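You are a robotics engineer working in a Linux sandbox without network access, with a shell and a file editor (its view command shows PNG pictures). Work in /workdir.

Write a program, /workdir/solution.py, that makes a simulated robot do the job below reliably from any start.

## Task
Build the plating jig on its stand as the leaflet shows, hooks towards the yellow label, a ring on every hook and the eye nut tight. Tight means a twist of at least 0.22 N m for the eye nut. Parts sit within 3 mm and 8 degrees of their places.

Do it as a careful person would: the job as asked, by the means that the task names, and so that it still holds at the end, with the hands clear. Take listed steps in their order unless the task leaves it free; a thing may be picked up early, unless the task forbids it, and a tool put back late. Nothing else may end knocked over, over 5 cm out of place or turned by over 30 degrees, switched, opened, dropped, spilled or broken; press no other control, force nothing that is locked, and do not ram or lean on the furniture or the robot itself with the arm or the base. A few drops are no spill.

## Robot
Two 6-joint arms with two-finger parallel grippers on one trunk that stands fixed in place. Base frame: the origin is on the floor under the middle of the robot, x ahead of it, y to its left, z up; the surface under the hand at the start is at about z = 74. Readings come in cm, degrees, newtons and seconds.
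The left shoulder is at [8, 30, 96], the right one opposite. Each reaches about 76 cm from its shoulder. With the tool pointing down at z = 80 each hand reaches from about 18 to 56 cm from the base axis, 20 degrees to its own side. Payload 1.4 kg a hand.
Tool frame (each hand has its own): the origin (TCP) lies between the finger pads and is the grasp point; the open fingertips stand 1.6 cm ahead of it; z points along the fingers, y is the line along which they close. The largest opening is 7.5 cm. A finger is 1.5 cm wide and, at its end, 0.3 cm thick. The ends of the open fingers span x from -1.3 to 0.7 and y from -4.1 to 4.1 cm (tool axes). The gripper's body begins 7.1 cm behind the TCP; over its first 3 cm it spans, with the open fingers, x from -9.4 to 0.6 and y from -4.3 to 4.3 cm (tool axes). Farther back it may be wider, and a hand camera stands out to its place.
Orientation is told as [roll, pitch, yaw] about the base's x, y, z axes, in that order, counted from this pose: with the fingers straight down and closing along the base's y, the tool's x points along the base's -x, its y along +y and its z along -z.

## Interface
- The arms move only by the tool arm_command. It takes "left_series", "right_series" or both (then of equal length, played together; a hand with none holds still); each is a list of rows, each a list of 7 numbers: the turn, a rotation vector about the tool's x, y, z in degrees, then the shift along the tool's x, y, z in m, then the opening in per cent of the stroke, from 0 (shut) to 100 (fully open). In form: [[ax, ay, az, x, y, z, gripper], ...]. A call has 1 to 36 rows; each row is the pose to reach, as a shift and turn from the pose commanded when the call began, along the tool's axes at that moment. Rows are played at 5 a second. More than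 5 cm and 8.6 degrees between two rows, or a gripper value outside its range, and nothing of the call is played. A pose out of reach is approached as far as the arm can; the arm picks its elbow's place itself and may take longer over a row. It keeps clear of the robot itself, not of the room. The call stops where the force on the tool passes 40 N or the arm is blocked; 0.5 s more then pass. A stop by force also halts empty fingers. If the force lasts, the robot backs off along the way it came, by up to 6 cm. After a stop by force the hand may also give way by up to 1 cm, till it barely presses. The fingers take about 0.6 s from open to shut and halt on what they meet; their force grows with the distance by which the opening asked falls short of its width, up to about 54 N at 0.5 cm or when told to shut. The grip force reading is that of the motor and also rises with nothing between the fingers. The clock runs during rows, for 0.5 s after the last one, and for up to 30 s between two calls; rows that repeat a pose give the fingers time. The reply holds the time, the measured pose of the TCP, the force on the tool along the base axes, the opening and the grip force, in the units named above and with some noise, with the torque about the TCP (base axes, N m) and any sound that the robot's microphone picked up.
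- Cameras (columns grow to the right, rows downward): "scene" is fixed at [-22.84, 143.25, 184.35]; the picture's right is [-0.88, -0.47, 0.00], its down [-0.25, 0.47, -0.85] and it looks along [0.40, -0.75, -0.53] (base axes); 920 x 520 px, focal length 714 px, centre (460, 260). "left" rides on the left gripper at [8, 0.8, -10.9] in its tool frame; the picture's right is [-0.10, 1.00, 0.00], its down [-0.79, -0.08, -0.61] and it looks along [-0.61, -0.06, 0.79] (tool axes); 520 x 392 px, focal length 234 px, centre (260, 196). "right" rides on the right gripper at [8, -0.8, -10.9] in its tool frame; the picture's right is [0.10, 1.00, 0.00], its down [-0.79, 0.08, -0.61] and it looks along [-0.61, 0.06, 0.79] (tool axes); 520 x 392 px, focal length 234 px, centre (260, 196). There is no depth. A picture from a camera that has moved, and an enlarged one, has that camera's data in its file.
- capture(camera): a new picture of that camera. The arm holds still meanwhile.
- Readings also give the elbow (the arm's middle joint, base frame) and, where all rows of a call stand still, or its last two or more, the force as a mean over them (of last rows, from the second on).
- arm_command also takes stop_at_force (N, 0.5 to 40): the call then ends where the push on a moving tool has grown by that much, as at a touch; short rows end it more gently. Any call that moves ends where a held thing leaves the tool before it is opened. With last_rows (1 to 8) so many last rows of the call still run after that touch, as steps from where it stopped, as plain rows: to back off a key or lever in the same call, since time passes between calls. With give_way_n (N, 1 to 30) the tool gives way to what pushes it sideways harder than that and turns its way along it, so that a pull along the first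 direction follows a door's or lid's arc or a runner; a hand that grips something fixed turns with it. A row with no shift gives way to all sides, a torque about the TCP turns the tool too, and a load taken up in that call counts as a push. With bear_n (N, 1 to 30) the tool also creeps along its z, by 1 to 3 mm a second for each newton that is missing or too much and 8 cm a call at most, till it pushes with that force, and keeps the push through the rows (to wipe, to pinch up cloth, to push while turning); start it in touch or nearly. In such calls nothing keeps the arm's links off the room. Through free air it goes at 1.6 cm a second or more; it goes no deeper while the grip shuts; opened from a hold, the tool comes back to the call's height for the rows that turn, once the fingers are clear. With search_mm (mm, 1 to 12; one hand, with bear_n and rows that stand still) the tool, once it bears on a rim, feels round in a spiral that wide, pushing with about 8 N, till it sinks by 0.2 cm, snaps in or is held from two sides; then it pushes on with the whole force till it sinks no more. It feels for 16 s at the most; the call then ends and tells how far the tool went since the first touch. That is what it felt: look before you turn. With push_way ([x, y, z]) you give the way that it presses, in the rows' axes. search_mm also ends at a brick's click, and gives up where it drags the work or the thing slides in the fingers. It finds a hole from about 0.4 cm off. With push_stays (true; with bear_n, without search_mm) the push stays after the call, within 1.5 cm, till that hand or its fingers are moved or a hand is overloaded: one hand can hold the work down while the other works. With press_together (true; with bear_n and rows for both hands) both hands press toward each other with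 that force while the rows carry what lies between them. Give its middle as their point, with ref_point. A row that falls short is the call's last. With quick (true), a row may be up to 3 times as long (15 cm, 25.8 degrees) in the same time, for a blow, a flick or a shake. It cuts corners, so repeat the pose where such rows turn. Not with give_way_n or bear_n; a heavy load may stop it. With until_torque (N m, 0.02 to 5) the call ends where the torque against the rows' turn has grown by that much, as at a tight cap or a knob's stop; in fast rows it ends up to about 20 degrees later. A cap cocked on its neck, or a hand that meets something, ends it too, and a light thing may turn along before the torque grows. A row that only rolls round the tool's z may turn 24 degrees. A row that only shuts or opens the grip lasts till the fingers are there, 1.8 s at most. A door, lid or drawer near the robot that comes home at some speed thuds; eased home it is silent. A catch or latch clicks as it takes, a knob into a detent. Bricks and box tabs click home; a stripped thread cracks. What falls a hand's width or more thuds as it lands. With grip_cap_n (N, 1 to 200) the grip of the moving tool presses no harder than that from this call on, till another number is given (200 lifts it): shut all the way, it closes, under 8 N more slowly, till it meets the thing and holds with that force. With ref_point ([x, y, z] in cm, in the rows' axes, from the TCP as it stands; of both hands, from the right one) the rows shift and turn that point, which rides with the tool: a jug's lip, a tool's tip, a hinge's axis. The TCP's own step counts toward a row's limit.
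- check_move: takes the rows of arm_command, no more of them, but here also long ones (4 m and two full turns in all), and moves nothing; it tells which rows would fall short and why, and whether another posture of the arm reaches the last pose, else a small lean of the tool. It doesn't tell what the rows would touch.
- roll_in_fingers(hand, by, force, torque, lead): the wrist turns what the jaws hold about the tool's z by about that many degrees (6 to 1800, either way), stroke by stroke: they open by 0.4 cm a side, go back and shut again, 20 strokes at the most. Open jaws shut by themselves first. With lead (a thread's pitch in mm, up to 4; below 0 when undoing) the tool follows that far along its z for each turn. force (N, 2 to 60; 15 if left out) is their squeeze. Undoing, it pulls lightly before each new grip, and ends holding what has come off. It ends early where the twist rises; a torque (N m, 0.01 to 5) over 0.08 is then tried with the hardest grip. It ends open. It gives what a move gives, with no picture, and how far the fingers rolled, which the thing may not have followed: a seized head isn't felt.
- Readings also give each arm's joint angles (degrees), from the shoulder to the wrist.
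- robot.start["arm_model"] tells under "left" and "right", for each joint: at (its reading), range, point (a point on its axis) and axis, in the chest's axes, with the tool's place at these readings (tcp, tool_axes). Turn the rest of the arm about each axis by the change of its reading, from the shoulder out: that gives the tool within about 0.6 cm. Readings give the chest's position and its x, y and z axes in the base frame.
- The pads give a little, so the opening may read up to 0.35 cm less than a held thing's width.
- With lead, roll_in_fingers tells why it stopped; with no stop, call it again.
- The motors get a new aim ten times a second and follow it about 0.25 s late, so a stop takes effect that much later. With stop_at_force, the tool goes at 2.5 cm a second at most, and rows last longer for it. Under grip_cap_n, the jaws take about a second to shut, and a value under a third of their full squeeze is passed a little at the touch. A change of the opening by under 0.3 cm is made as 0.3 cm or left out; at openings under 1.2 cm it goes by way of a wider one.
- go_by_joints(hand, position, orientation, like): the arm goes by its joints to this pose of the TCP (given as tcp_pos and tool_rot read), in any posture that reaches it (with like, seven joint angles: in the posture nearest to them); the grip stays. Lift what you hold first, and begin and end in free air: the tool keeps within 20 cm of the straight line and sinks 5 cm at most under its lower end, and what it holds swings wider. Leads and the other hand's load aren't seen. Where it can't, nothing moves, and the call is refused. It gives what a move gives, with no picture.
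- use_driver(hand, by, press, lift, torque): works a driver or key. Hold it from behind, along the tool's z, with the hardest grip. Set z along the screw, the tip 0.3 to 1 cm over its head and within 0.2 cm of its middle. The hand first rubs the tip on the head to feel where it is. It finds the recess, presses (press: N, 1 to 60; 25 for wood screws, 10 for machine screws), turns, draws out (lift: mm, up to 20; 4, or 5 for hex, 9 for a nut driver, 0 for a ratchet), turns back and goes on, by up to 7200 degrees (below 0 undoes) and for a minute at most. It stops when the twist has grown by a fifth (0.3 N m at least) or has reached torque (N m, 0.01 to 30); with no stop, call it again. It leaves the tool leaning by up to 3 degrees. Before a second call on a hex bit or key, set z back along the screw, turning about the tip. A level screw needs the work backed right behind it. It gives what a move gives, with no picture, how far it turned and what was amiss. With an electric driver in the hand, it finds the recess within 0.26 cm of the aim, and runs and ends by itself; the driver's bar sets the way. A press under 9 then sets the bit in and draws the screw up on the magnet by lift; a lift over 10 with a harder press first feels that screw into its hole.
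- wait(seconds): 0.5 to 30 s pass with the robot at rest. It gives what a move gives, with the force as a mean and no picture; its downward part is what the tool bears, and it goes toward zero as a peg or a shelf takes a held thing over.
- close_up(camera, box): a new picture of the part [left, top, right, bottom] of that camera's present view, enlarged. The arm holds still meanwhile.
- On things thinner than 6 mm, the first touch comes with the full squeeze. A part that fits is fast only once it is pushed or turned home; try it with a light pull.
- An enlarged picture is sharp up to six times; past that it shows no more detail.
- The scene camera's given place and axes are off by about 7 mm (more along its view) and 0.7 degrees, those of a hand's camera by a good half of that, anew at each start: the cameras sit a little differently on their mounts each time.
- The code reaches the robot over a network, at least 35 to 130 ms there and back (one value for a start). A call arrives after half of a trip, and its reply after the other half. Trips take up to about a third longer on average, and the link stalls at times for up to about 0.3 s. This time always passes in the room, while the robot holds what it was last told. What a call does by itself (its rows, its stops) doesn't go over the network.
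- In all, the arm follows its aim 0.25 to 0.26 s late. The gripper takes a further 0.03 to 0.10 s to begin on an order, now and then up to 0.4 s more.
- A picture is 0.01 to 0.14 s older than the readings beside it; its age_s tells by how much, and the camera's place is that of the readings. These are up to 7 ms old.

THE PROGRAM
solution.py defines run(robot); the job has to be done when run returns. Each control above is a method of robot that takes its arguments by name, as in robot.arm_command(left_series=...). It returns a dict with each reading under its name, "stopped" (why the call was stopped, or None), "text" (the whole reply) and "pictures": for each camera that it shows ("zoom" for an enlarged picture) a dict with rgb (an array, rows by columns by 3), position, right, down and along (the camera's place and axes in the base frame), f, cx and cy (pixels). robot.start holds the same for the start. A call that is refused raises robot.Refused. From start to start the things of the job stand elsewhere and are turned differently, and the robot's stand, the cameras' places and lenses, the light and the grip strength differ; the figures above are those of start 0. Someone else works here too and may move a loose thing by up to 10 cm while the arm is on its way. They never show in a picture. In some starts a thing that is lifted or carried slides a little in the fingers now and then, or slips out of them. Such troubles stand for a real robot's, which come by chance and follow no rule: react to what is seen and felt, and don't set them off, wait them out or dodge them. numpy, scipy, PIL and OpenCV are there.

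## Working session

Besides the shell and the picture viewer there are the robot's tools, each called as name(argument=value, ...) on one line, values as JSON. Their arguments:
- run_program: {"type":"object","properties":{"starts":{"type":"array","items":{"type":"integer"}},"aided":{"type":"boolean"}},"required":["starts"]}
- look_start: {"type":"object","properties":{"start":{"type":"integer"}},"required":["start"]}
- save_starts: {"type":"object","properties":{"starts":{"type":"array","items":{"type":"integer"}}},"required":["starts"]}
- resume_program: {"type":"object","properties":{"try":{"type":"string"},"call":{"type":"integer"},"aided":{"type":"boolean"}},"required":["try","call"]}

Start 0 reads:
time: 0.0
left_tcp_pos: [39.7, 30.47, 88.97]
left_tool_rot: [0.7, -0.2, -0.6]
left_ft_force: [0.1, 0.4, 0.5]
left_wrist_torque: [0.01, -0.01, 0.03]
left_grip_width: 7.51
left_grasp_force: 0.1
left_joint angles: [-0.3, 26.3, 0.0, 92.8, 60.7, 90.7, -0.9]
left_elbow: [19.71, 30.09, 119.71]
right_tcp_pos: [39.74, -30.25, 88.21]
right_tool_rot: [0.0, -0.2, 0.3]
right_ft_force: [-0.9, -0.1, -0.9]
right_wrist_torque: [0.01, -0.03, -0.01]
right_grip_width: 7.51
right_grasp_force: 0.1
right_joint angles: [-0.3, 26.8, 0.0, 93.8, 59.2, 90.0, -0.6]
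right_elbow: [19.91, -30.1, 119.6]
chest position: [-0.0, 0.01, 96.0]
chest axes: [[1.0, 0.0, 0.0], [0.0, 1.0, 0.0], [0.0, 0.0, 1.0]]
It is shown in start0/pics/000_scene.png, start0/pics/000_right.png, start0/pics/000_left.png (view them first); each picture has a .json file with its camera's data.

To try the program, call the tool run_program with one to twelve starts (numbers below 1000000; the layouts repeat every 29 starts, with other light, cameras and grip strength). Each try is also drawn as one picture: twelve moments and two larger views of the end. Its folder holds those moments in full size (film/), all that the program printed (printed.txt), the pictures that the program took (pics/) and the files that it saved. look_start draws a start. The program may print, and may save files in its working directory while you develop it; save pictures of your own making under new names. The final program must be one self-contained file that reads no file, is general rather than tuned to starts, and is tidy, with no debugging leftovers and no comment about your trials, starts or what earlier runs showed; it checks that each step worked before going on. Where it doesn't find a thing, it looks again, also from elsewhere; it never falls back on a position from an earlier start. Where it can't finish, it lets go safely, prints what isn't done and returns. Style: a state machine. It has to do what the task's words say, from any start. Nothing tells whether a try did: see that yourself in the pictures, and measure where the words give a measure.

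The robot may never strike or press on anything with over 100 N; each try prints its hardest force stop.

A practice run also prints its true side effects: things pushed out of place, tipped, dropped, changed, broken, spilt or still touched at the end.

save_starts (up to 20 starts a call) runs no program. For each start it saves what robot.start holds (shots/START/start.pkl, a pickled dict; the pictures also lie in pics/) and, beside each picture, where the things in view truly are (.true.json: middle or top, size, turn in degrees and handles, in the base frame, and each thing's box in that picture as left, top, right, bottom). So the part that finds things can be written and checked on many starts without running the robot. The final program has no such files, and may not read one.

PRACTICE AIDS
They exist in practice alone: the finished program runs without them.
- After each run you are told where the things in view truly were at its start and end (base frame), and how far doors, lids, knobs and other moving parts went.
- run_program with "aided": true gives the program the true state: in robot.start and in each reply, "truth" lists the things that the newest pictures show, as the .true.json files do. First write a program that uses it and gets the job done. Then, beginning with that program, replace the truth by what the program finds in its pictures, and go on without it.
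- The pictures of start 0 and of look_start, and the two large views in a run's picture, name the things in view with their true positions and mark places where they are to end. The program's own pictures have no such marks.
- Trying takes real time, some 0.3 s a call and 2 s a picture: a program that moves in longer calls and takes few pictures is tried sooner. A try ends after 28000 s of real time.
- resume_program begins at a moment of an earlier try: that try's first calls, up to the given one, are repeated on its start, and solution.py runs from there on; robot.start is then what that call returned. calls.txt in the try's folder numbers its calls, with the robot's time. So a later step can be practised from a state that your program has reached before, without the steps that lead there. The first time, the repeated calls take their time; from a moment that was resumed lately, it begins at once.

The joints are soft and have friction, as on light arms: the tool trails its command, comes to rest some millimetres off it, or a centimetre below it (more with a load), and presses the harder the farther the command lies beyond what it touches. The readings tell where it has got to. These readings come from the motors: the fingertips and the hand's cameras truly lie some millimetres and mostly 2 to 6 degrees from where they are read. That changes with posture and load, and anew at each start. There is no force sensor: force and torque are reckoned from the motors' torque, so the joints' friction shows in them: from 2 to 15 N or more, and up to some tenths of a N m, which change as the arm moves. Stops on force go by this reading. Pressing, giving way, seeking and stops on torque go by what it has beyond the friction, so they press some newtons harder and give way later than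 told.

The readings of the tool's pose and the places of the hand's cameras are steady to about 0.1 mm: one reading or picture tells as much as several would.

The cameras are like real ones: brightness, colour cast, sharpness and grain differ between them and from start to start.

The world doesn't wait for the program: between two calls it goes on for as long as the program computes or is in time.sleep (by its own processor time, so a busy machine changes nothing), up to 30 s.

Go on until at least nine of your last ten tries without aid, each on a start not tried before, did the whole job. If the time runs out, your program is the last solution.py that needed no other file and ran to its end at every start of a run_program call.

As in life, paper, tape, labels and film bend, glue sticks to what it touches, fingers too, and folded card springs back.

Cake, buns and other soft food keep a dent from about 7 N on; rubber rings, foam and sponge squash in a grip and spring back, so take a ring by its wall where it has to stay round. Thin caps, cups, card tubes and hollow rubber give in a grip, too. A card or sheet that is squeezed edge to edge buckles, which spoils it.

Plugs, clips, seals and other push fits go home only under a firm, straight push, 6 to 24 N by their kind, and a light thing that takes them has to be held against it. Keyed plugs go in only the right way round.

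```bash
cd /workdir; ls -laR . | head -50; cat start0/pics/*.json; nproc; free -g; python3 -c "import cv2, scipy, numpy; print(cv2.__version__, scipy.__version__, numpy.__version__)"; python3 --version
```

```text
.:
total 16
drwxr-xr-x  4 agent agent 4096 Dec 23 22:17 .
drwxr-xr-x 22 root  root  4096 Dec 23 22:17 ..
drwxr-xr-x  2 agent agent 4096 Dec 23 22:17 pics
drwxr-xr-x  3 agent agent 4096 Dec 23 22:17 start0

./pics:
total 8
drwxr-xr-x 2 agent agent 4096 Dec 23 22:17 .
drwxr-xr-x 4 agent agent 4096 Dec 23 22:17 ..

./start0:
total 12
drwxr-xr-x 3 agent agent 4096 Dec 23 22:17 .
drwxr-xr-x 4 agent agent 4096 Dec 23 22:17 ..
drwxr-xr-x 2 agent agent 4096 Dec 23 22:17 pics

./start0/pics:
total 1200
drwxr-xr-x 2 agent agent   4096 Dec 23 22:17 .
drwxr-xr-x 3 agent agent   4096 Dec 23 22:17 ..
-rw-r--r-- 1 agent agent    194 Jan  1  1970 000_left.json
-rw-r--r-- 1 agent agent 268295 Jan  1  1970 000_left.png
-rw-r--r-- 1 agent agent    196 Jan  1  1970 000_right.json
-rw-r--r-- 1 agent agent 262841 Jan  1  1970 000_right.png
-rw-r--r-- 1 agent agent    197 Jan  1  1970 000_scene.json
-rw-r--r-- 1 agent agent 667814 Jan  1  1970 000_scene.png
{"position": [31.68, 31.2, 99.91], "right": [0.1069, 0.9941, 0.0129], "down": [0.7838, -0.0923, 0.6142], "along": [0.6118, -0.0556, -0.789], "f": 233.7, "cx": 260.0, "cy": 196.0, "age_s": 0.036}{"position": [31.63, -30.96, 99.17], "right": [-0.1032, 0.9946, -0.0004], "down": [0.7841, 0.0816, 0.6153], "along": [0.6121, 0.0632, -0.7883], "f": 233.7, "cx": 260.0, "cy": 196.0, "age_s": 0.04}{"position": [-22.84, 143.25, 184.35], "right": [-0.8825, -0.4704, 0.0], "down": [-0.251, 0.471, -0.8457], "along": [0.3978, -0.7463, -0.5337], "f": 714.3, "cx": 460.0, "cy": 260.0, "age_s": 0.036}2
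               total        used        free      shared  buff/cache   available
Mem:               3           0           3           0           0           3
Swap:              0           0           0
4.12.0 1.16.1 2.3.5
Python 3.13.15
```

View /workdir/start0/pics/000_scene.png

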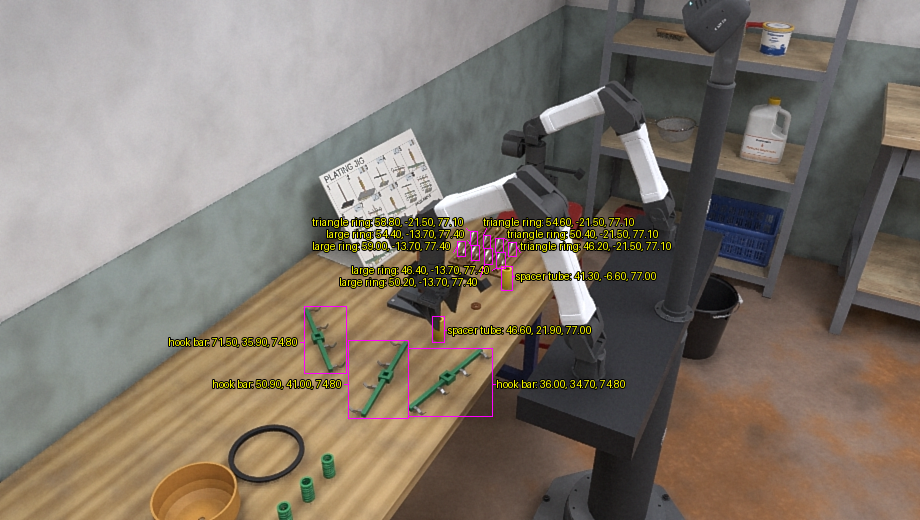

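View /workdir/start0/pics/000_right.png

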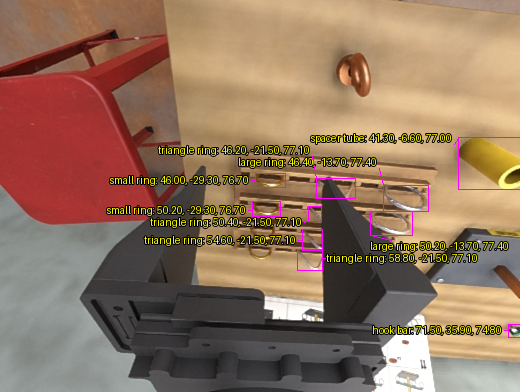

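View /workdir/start0/pics/000_left.png

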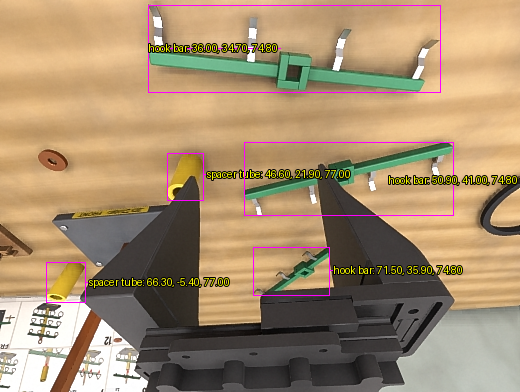

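save_starts(starts=[0,1,2,3,4,5,6,7,8,9,10,11,12,13,14,15,16,17,18,19])

```text
shots/0: start.pkl, pics/000_scene.true.json, pics/000_right.true.json, pics/000_left.true.json
shots/1: start.pkl, pics/000_scene.true.json, pics/000_right.true.json, pics/000_left.true.json
shots/2: start.pkl, pics/000_scene.true.json, pics/000_right.true.json, pics/000_left.true.json
shots/3: start.pkl, pics/000_scene.true.json, pics/000_right.true.json, pics/000_left.true.json
shots/4: start.pkl, pics/000_scene.true.json, pics/000_right.true.json, pics/000_left.true.json
shots/5: start.pkl, pics/000_scene.true.json, pics/000_right.true.json, pics/000_left.true.json
shots/6: start.pkl, pics/000_scene.true.json, pics/000_right.true.json, pics/000_left.true.json
shots/7: start.pkl, pics/000_scene.true.json, pics/000_right.true.json, pics/000_left.true.json
shots/8: start.pkl, pics/000_scene.true.json, pics/000_right.true.json, pics/000_left.true.json
shots/9: start.pkl, pics/000_scene.true.json, pics/000_right.true.json, pics/000_left.true.json
shots/10: start.pkl, pics/000_scene.true.json, pics/000_right.true.json, pics/000_left.true.json
shots/11: start.pkl, pics/000_scene.true.json, pics/000_right.true.json, pics/000_left.true.json
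shots/12: start.pkl, pics/000_scene.true.json, pics/000_right.true.json, pics/000_left.true.json
shots/13: start.pkl, pics/000_scene.true.json, pics/000_right.true.json, pics/000_left.true.json
shots/14: start.pkl, pics/000_scene.true.json, pics/000_right.true.json, pics/000_left.true.json
shots/15: start.pkl, pics/000_scene.true.json, pics/000_right.true.json, pics/000_left.true.json
shots/16: start.pkl, pics/000_scene.true.json, pics/000_right.true.json, pics/000_left.true.json
shots/17: start.pkl, pics/000_scene.true.json, pics/000_right.true.json, pics/000_left.true.json
shots/18: start.pkl, pics/000_scene.true.json, pics/000_right.true.json, pics/000_left.true.json
shots/19: start.pkl, pics/000_scene.true.json, pics/000_right.true.json, pics/000_left.true.json
```

look_start(start=1)

```text
time: 0.0
left_tcp_pos: [39.7, 29.77, 88.24]
left_tool_rot: [-0.8, -0.2, -0.7]
left_ft_force: [-0.1, -0.2, -0.4]
left_wrist_torque: [-0.01, -0.04, -0.05]
left_grip_width: 7.51
left_grasp_force: 0.0
left_joint angles: [0.0, 26.7, 0.0, 93.9, 59.2, 89.2, -0.7]
left_elbow: [19.9, 30.01, 119.62]
right_tcp_pos: [39.67, -29.63, 88.26]
right_tool_rot: [0.8, -0.1, 1.1]
right_ft_force: [0.4, -1.0, -0.4]
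right_wrist_torque: [0.0, -0.04, 0.03]
right_grip_width: 7.51
right_grasp_force: 0.0
right_joint angles: [0.3, 26.8, 0.0, 93.8, 59.4, 89.2, -0.8]
right_elbow: [19.9, -29.89, 119.59]
chest position: [0.0, -0.02, 95.98]
chest axes: [[1.0, 0.0, 0.0], [0.0, 1.0, 0.0], [0.0, 0.0, 1.0]]
pictures: runs/002_start1/pics/000_scene.png, runs/002_start1/pics/000_right.png, runs/002_start1/pics/000_left.png
```

```bash
cd /workdir; ls -R shots/0 runs; for c in scene left right; do echo $c; cat shots/0/pics/000_$c.true.json; echo; done; python3 -c "
import pickle
d=pickle.load(open('shots/0/start.pkl','rb'))
for k,v in d.items():
    if k=='pictures':
        for c,p in v.items():
            print(c,{a:(b if a!='rgb' else b.shape) for a,b in p.items()})
    else: print(k,':',v)
"
```

```text
runs:
002_start1

runs/002_start1:
pics

runs/002_start1/pics:
000_left.json
000_left.png
000_right.json
000_right.png
000_scene.json
000_scene.png

shots/0:
pics
start.pkl

shots/0/pics:
000_left.json
000_left.png
000_left.true.json
000_right.json
000_right.png
000_right.true.json
000_scene.json
000_scene.png
000_scene.true.json
scene
{"time_s": 0.0, "things": [{"name": "spacer tube", "centre": [46.6, 21.9, 77.0], "size": [2.8, 2.7, 6.0], "yaw": 49.0, "tilt": 0, "foot_top_z": [74.0, 80.0], "box": [432, 316, 444, 342]}, {"name": "hook bar", "centre": [36.0, 34.7, 74.8], "size": [26.0, 5.1, 1.6], "yaw": -101.0, "tilt": 0, "foot_top_z": [74.0, 75.6], "box": [408, 348, 492, 416]}, {"name": "large ring", "centre": [46.4, -13.7, 77.4], "size": [4.9, 0.5, 4.9], "yaw": -90.0, "tilt": 4, "foot_top_z": [74.9, 79.8], "box": [496, 252, 505, 268]}, {"name": "large ring", "centre": [50.2, -13.7, 77.4], "size": [4.9, 0.5, 4.9], "yaw": -90.0, "tilt": 4, "foot_top_z": [74.9, 79.8], "box": [484, 248, 492, 264]},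 {"name": "large ring", "centre": [54.4, -13.7, 77.4], "size": [4.9, 0.5, 4.9], "yaw": -90.0, "tilt": 4, "foot_top_z": [74.9, 79.8], "box": [471, 245, 479, 260]}, {"name": "large ring", "centre": [59.0, -13.7, 77.4], "size": [4.9, 0.5, 4.9], "yaw": -90.0, "tilt": 4, "foot_top_z": [74.9, 79.8], "box": [457, 241, 465, 256]}, {"name": "spacer tube", "centre": [66.3, -5.4, 77.0], "size": [2.8, 2.7, 6.0], "yaw": -152.0, "tilt": 0, "foot_top_z": [74.0, 80.0]}, {"name": "hook bar", "centre": [50.9, 41.0, 74.8], "size": [26.0, 5.1, 1.6], "yaw": 101.0, "tilt": 0, "foot_top_z": [74.0, 75.6], "box": [348, 340, 408, 418]}, {"name": "triangle ring", "centre": [46.2, -21.5, 77.1], "size": [4.8, 0.4, 4.3], "yaw": -90.0, "tilt": 1, "foot_top_z": [74.9, 79.3], "box": [508, 242, 516, 256]}, {"name": "triangle ring", "centre": [50.4, -21.5, 77.1], "size": [4.8, 0.4, 4.3], "yaw": -90.0, "tilt": 1, "foot_top_z": [74.9, 79.3], "box": [495, 238, 503, 252]}, {"name": "triangle ring", "centre": [54.6, -21.5, 77.1], "size": [4.8, 0.4, 4.3], "yaw": -90.0, "tilt": 1, "foot_top_z": [74.9, 79.3], "box": [483, 235, 490, 248]}, {"name": "triangle ring", "centre": [58.8, -21.5, 77.1], "size": [4.8, 0.4, 4.3], "yaw": -90.0, "tilt": 1, "foot_top_z": [74.9, 79.3], "box": [470, 231, 477, 245]}, {"name": "spacer tube", "centre": [41.3, -6.6, 77.0], "size": [2.8, 2.7, 6.0], "yaw": 170.0, "tilt": 0, "foot_top_z": [74.0, 80.0], "box": [501, 266, 512, 290]}, {"name": "hook bar", "centre": [71.5, 35.9, 74.8], "size": [26.0, 5.1, 1.6], "yaw": -39.0, "tilt": 0, "foot_top_z": [74.0, 75.6], "box": [304, 306, 346, 373]}, {"name": "small ring", "centre": [46.0, -29.3, 76.7], "size": [3.5, 0.4, 3.5], "yaw": -90.0, "tilt": 5, "foot_top_z": [74.9, 78.5]}, {"name": "small ring", "centre": [50.2, -29.3, 76.7], "size": [3.5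, 0.4, 3.5], "yaw": -90.0, "tilt": 5, "foot_top_z": [74.9, 78.5]}]}
left
{"time_s": 0.0, "things": [{"name": "spacer tube", "centre": [46.6, 21.9, 77.0], "size": [2.8, 2.7, 6.0], "yaw": 49.0, "tilt": 0, "foot_top_z": [74.0, 80.0], "box": [167, 153, 203, 200]}, {"name": "hook bar", "centre": [36.0, 34.7, 74.8], "size": [26.0, 5.1, 1.6], "yaw": -101.0, "tilt": 0, "foot_top_z": [74.0, 75.6], "box": [148, 5, 440, 92]}, {"name": "large ring", "centre": [46.4, -13.7, 77.4], "size": [4.9, 0.5, 4.9], "yaw": -90.0, "tilt": 4, "foot_top_z": [74.9, 79.8]}, {"name": "large ring", "centre": [50.2, -13.7, 77.4], "size": [4.9, 0.5, 4.9], "yaw": -90.0, "tilt": 4, "foot_top_z": [74.9, 79.8]}, {"name": "large ring", "centre": [54.4, -13.7, 77.4], "size": [4.9, 0.5, 4.9], "yaw": -90.0, "tilt": 4, "foot_top_z": [74.9, 79.8]}, {"name": "large ring", "centre": [59.0, -13.7, 77.4], "size": [4.9, 0.5, 4.9], "yaw": -90.0, "tilt": 4, "foot_top_z": [74.9, 79.8]}, {"name": "spacer tube", "centre": [66.3, -5.4, 77.0], "size": [2.8, 2.7, 6.0], "yaw": -152.0, "tilt": 0, "foot_top_z": [74.0, 80.0], "box": [46, 262, 85, 302]}, {"name": "hook bar", "centre": [50.9, 41.0, 74.8], "size": [26.0, 5.1, 1.6], "yaw": 101.0, "tilt": 0, "foot_top_z": [74.0, 75.6], "box": [244, 142, 453, 215]}, {"name": "triangle ring", "centre": [46.2, -21.5, 77.1], "size": [4.8, 0.4, 4.3], "yaw": -90.0, "tilt": 1, "foot_top_z": [74.9, 79.3]}, {"name": "triangle ring", "centre": [50.4, -21.5, 77.1], "size": [4.8, 0.4, 4.3], "yaw": -90.0, "tilt": 1, "foot_top_z": [74.9, 79.3]}, {"name": "triangle ring", "centre": [54.6, -21.5, 77.1], "size": [4.8, 0.4, 4.3], "yaw": -90.0, "tilt": 1, "foot_top_z": [74.9, 79.3]}, {"name": "triangle ring", "centre": [58.8, -21.5, 77.1], "size": [4.8, 0.4, 4.3], "yaw": -90.0, "tilt": 1, "foot_top_z":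 [74.9, 79.3]}, {"name": "spacer tube", "centre": [41.3, -6.6, 77.0], "size": [2.8, 2.7, 6.0], "yaw": 170.0, "tilt": 0, "foot_top_z": [74.0, 80.0]}, {"name": "hook bar", "centre": [71.5, 35.9, 74.8], "size": [26.0, 5.1, 1.6], "yaw": -39.0, "tilt": 0, "foot_top_z": [74.0, 75.6], "box": [253, 247, 329, 295]}, {"name": "small ring", "centre": [46.0, -29.3, 76.7], "size": [3.5, 0.4, 3.5], "yaw": -90.0, "tilt": 5, "foot_top_z": [74.9, 78.5]}, {"name": "small ring", "centre": [50.2, -29.3, 76.7], "size": [3.5, 0.4, 3.5], "yaw": -90.0, "tilt": 5, "foot_top_z": [74.9, 78.5]}]}
right
{"time_s": 0.0, "things": [{"name": "spacer tube", "centre": [46.6, 21.9, 77.0], "size": [2.8, 2.7, 6.0], "yaw": 49.0, "tilt": 0, "foot_top_z": [74.0, 80.0]}, {"name": "hook bar", "centre": [36.0, 34.7, 74.8], "size": [26.0, 5.1, 1.6], "yaw": -101.0, "tilt": 0, "foot_top_z": [74.0, 75.6]}, {"name": "large ring", "centre": [46.4, -13.7, 77.4], "size": [4.9, 0.5, 4.9], "yaw": -90.0, "tilt": 4, "foot_top_z": [74.9, 79.8], "box": [383, 185, 428, 211]}, {"name": "large ring", "centre": [50.2, -13.7, 77.4], "size": [4.9, 0.5, 4.9], "yaw": -90.0, "tilt": 4, "foot_top_z": [74.9, 79.8], "box": [370, 211, 412, 235]}, {"name": "large ring", "centre": [54.4, -13.7, 77.4], "size": [4.9, 0.5, 4.9], "yaw": -90.0, "tilt": 4, "foot_top_z": [74.9, 79.8]}, {"name": "large ring", "centre": [59.0, -13.7, 77.4], "size": [4.9, 0.5, 4.9], "yaw": -90.0, "tilt": 4, "foot_top_z": [74.9, 79.8]}, {"name": "spacer tube", "centre": [66.3, -5.4, 77.0], "size": [2.8, 2.7, 6.0], "yaw": -152.0, "tilt": 0, "foot_top_z": [74.0, 80.0]}, {"name": "hook bar", "centre": [50.9, 41.0, 74.8], "size": [26.0, 5.1, 1.6], "yaw": 101.0, "tilt": 0, "foot_top_z": [74.0, 75.6]}, {"name": "triangle ring", "centre": [46.2, -21.5, 77.1], "size": [4.8, 0.4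, 4.3], "yaw": -90.0, "tilt": 1, "foot_top_z": [74.9, 79.3], "box": [316, 178, 355, 198]}, {"name": "triangle ring", "centre": [50.4, -21.5, 77.1], "size": [4.8, 0.4, 4.3], "yaw": -90.0, "tilt": 1, "foot_top_z": [74.9, 79.3], "box": [308, 206, 321, 221]}, {"name": "triangle ring", "centre": [54.6, -21.5, 77.1], "size": [4.8, 0.4, 4.3], "yaw": -90.0, "tilt": 1, "foot_top_z": [74.9, 79.3], "box": [302, 229, 322, 250]}, {"name": "triangle ring", "centre": [58.8, -21.5, 77.1], "size": [4.8, 0.4, 4.3], "yaw": -90.0, "tilt": 1, "foot_top_z": [74.9, 79.3], "box": [297, 249, 322, 270]}, {"name": "spacer tube", "centre": [41.3, -6.6, 77.0], "size": [2.8, 2.7, 6.0], "yaw": 170.0, "tilt": 0, "foot_top_z": [74.0, 80.0], "box": [458, 137, 520, 189]}, {"name": "hook bar", "centre": [71.5, 35.9, 74.8], "size": [26.0, 5.1, 1.6], "yaw": -39.0, "tilt": 0, "foot_top_z": [74.0, 75.6], "box": [508, 324, 520, 337]}, {"name": "small ring", "centre": [46.0, -29.3, 76.7], "size": [3.5, 0.4, 3.5], "yaw": -90.0, "tilt": 5, "foot_top_z": [74.9, 78.5], "box": [255, 173, 285, 187]}, {"name": "small ring", "centre": [50.2, -29.3, 76.7], "size": [3.5, 0.4, 3.5], "yaw": -90.0, "tilt": 5, "foot_top_z": [74.9, 78.5], "box": [252, 201, 280, 216]}]}
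stopped : None
text : time: 0.0
left_tcp_pos: [39.7, 30.47, 88.97]
left_tool_rot: [0.7, -0.2, -0.6]
left_ft_force: [0.1, 0.4, 0.5]
left_wrist_torque: [0.01, -0.01, 0.03]
left_grip_width: 7.51
left_grasp_force: 0.1
left_joint angles: [-0.3, 26.3, 0.0, 92.8, 60.7, 90.7, -0.9]
left_elbow: [19.71, 30.09, 119.71]
right_tcp_pos: [39.74, -30.25, 88.21]
right_tool_rot: [0.0, -0.2, 0.3]
right_ft_force: [-0.9, -0.1, -0.9]
right_wrist_torque: [0.01, -0.03, -0.01]
right_grip_width: 7.51
right_grasp_force: 0.1
right_joint angles: [-0.3, 26.8, 0.0, 93.8, 59.2, 90.0, -0.6]
right_elbow: [19.91, -30.1, 119.6]
chest position: [-0.0, 0.01, 96.0]
chest axes: [[1.0, 0.0, 0.0], [0.0, 1.0, 0.0], [0.0, 0.0, 1.0]]
time : 0.0
left_tcp_pos : [39.7, 30.47, 88.97]
left_tool_rot : [0.7, -0.2, -0.6]
left_ft_force : [0.1, 0.4, 0.5]
left_wrist_torque : [0.01, -0.01, 0.03]
left_grip_width : 7.51
left_grasp_force : 0.1
left_joint angles : [-0.3, 26.3, 0.0, 92.8, 60.7, 90.7, -0.9]
left_elbow : [19.71, 30.09, 119.71]
right_tcp_pos : [39.74, -30.25, 88.21]
right_tool_rot : [0.0, -0.2, 0.3]
right_ft_force : [-0.9, -0.1, -0.9]
right_wrist_torque : [0.01, -0.03, -0.01]
right_grip_width : 7.51
right_grasp_force : 0.1
right_joint angles : [-0.3, 26.8, 0.0, 93.8, 59.2, 90.0, -0.6]
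right_elbow : [19.91, -30.1, 119.6]
chest position : [-0.0, 0.01, 96.0]
chest axes : [[1.0, 0.0, 0.0], [0.0, 1.0, 0.0], [0.0, 0.0, 1.0]]
scene {'position': array([-22.84, 143.25, 184.35]), 'right': array([-0.8825, -0.4704,  0.    ]), 'down': array([-0.251 ,  0.471 , -0.8457]), 'along': array([ 0.3978, -0.7463, -0.5337]), 'f': 714.3, 'cx': 460.0, 'cy': 260.0, 'age_s': 0.036, 'rgb': (520, 920, 3)}
right {'position': array([ 31.63, -30.96,  99.17]), 'right': array([-1.032e-01,  9.946e-01, -4.000e-04]), 'down': array([0.7841, 0.0816, 0.6153]), 'along': array([ 0.6121,  0.0632, -0.7883]), 'f': 233.7, 'cx': 260.0, 'cy': 196.0, 'age_s': 0.04, 'rgb': (392, 520, 3)}
left {'position': array([31.68, 31.2 , 99.91]), 'right': array([0.1069, 0.9941, 0.0129]), 'down': array([ 0.7838, -0.0923,  0.6142]), 'along': array([ 0.6118, -0.0556, -0.789 ]), 'f': 233.7, 'cx': 260.0, 'cy': 196.0, 'age_s': 0.036, 'rgb': (392, 520, 3)}
arm_model : {'left': {'at': [-0.32, 26.27, 0.0, 92.79, 60.74, 90.74, -0.89], 'range': [[-148.0, 173.0], [-88.0, 118.0], [0.0, 0.0], [2.0, 175.0], [-88.0, 88.0], [2.0, 178.0], [-118.0, 118.0]], 'point': [[6.0, 30.0, -4.09], [8.0, 30.01, 0.0], [8.0, 30.01, 0.0], [19.68, 30.07, 23.67], [44.01, 30.21, 17.02], [47.99, 30.23, 9.63], [44.05, 30.26, 6.09]], 'axis': [[0.0, 0.0, -1.0], [-0.0055, 1.0, 0.0], [0.0, 0.0, 0.0], [-0.0055, 1.0, 0.0], [-0.0055, 1.0, 0.0], [1.0, 0.0055, 0.0035], [-0.0035, -0.0129, 0.9999]], 'slides': [False, False, False, False, False, False, False], 'tcp': [39.7, 30.47, -7.03], 'tool_axes': [[-0.9999, 0.0099, -0.0033], [0.0099, 0.9999, 0.0129], [0.0035, 0.0129, -0.9999]]}, 'right': {'at': [-0.32, 26.8, 0.0, 93.84, 59.18, 89.98, -0.62], 'range': [[-148.0, 173.0], [-88.0, 118.0], [0.0, 0.0], [2.0, 175.0], [-88.0, 88.0], [2.0, 178.0], [-118.0, 118.0]], 'point':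 [[6.0, -30.0, -4.09], [8.0, -30.01, 0.0], [8.0, -30.01, 0.0], [19.9, -30.08, 23.56], [44.04, -30.21, 16.24], [48.01, -30.24, 8.85], [44.07, -30.21, 5.31]], 'axis': [[0.0, 0.0, 1.0], [0.0057, 1.0, 0.0], [0.0, 0.0, 0.0], [0.0057, 1.0, 0.0], [0.0057, 1.0, 0.0], [-1.0, 0.0057, -0.0032], [0.0032, 0.0004, -1.0]], 'slides': [False, False, False, False, False, False, False], 'tcp': [39.72, -30.23, -7.8], 'tool_axes': [[-1.0, -0.0052, -0.0032], [-0.0052, 1.0, 0.0004], [0.0032, 0.0004, -1.0]]}}
```

View /workdir/runs/002_start1/pics/000_scene.png

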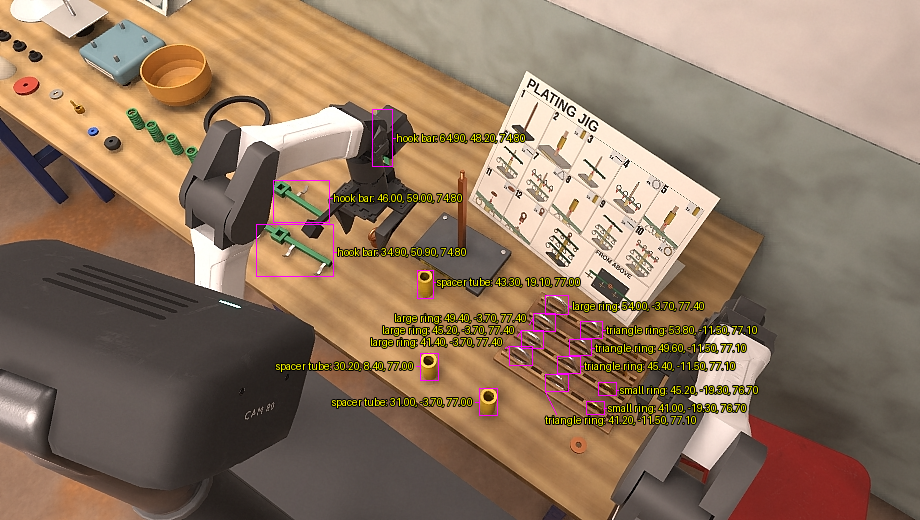

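save_starts(starts=[20,21,22,23,24,25,26,27,28,29,30,31,58,59])

```text
shots/20: start.pkl, pics/000_scene.true.json, pics/000_right.true.json, pics/000_left.true.json
shots/21: start.pkl, pics/000_scene.true.json, pics/000_right.true.json, pics/000_left.true.json
shots/22: start.pkl, pics/000_scene.true.json, pics/000_right.true.json, pics/000_left.true.json
shots/23: start.pkl, pics/000_scene.true.json, pics/000_right.true.json, pics/000_left.true.json
shots/24: start.pkl, pics/000_scene.true.json, pics/000_right.true.json, pics/000_left.true.json
shots/25: start.pkl, pics/000_scene.true.json, pics/000_right.true.json, pics/000_left.true.json
shots/26: start.pkl, pics/000_scene.true.json, pics/000_right.true.json, pics/000_left.true.json
shots/27: start.pkl, pics/000_scene.true.json, pics/000_right.true.json, pics/000_left.true.json
shots/28: start.pkl, pics/000_scene.true.json, pics/000_right.true.json, pics/000_left.true.json
shots/29: start.pkl, pics/000_scene.true.json, pics/000_right.true.json, pics/000_left.true.json
shots/30: start.pkl, pics/000_scene.true.json, pics/000_right.true.json, pics/000_left.true.json
shots/31: start.pkl, pics/000_scene.true.json, pics/000_right.true.json, pics/000_left.true.json
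shots/58: start.pkl, pics/000_scene.true.json, pics/000_right.true.json, pics/000_left.true.json
shots/59: start.pkl, pics/000_scene.true.json, pics/000_right.true.json, pics/000_left.true.json
```

```bash
cd /workdir; mkdir -p v; cat > mont.py <<'E'
import sys, cv2, numpy as np
def mont(files,out,cols,scale=1.0,labels=None):
    ims=[cv2.imread(f) if isinstance(f,str) else f for f in files]
    h=max(i.shape[0] for i in ims); w=max(i.shape[1] for i in ims)
    rows=(len(ims)+cols-1)//cols
    M=np.zeros((rows*h,cols*w,3),np.uint8)
    for k,i in enumerate(ims):
        i=i.copy()
        if labels: cv2.putText(i,str(labels[k]),(5,22),0,0.7,(0,255,255),2)
        M[k//cols*h:k//cols*h+i.shape[0],k%cols*w:k%cols*w+i.shape[1]]=i
    if scale!=1: M=cv2.resize(M,None,fx=scale,fy=scale,interpolation=cv2.INTER_AREA if scale<1 else cv2.INTER_CUBIC)
    cv2.imwrite(out,M)
E
python3 -c "
from mont import *
for a in range(0,18,6):
    s=list(range(a,a+6))
    mont([f'shots/{i}/pics/000_scene.png' for i in s],f'v/sc{a}.png',2,labels=s)
"
```

```text
(no output)
```

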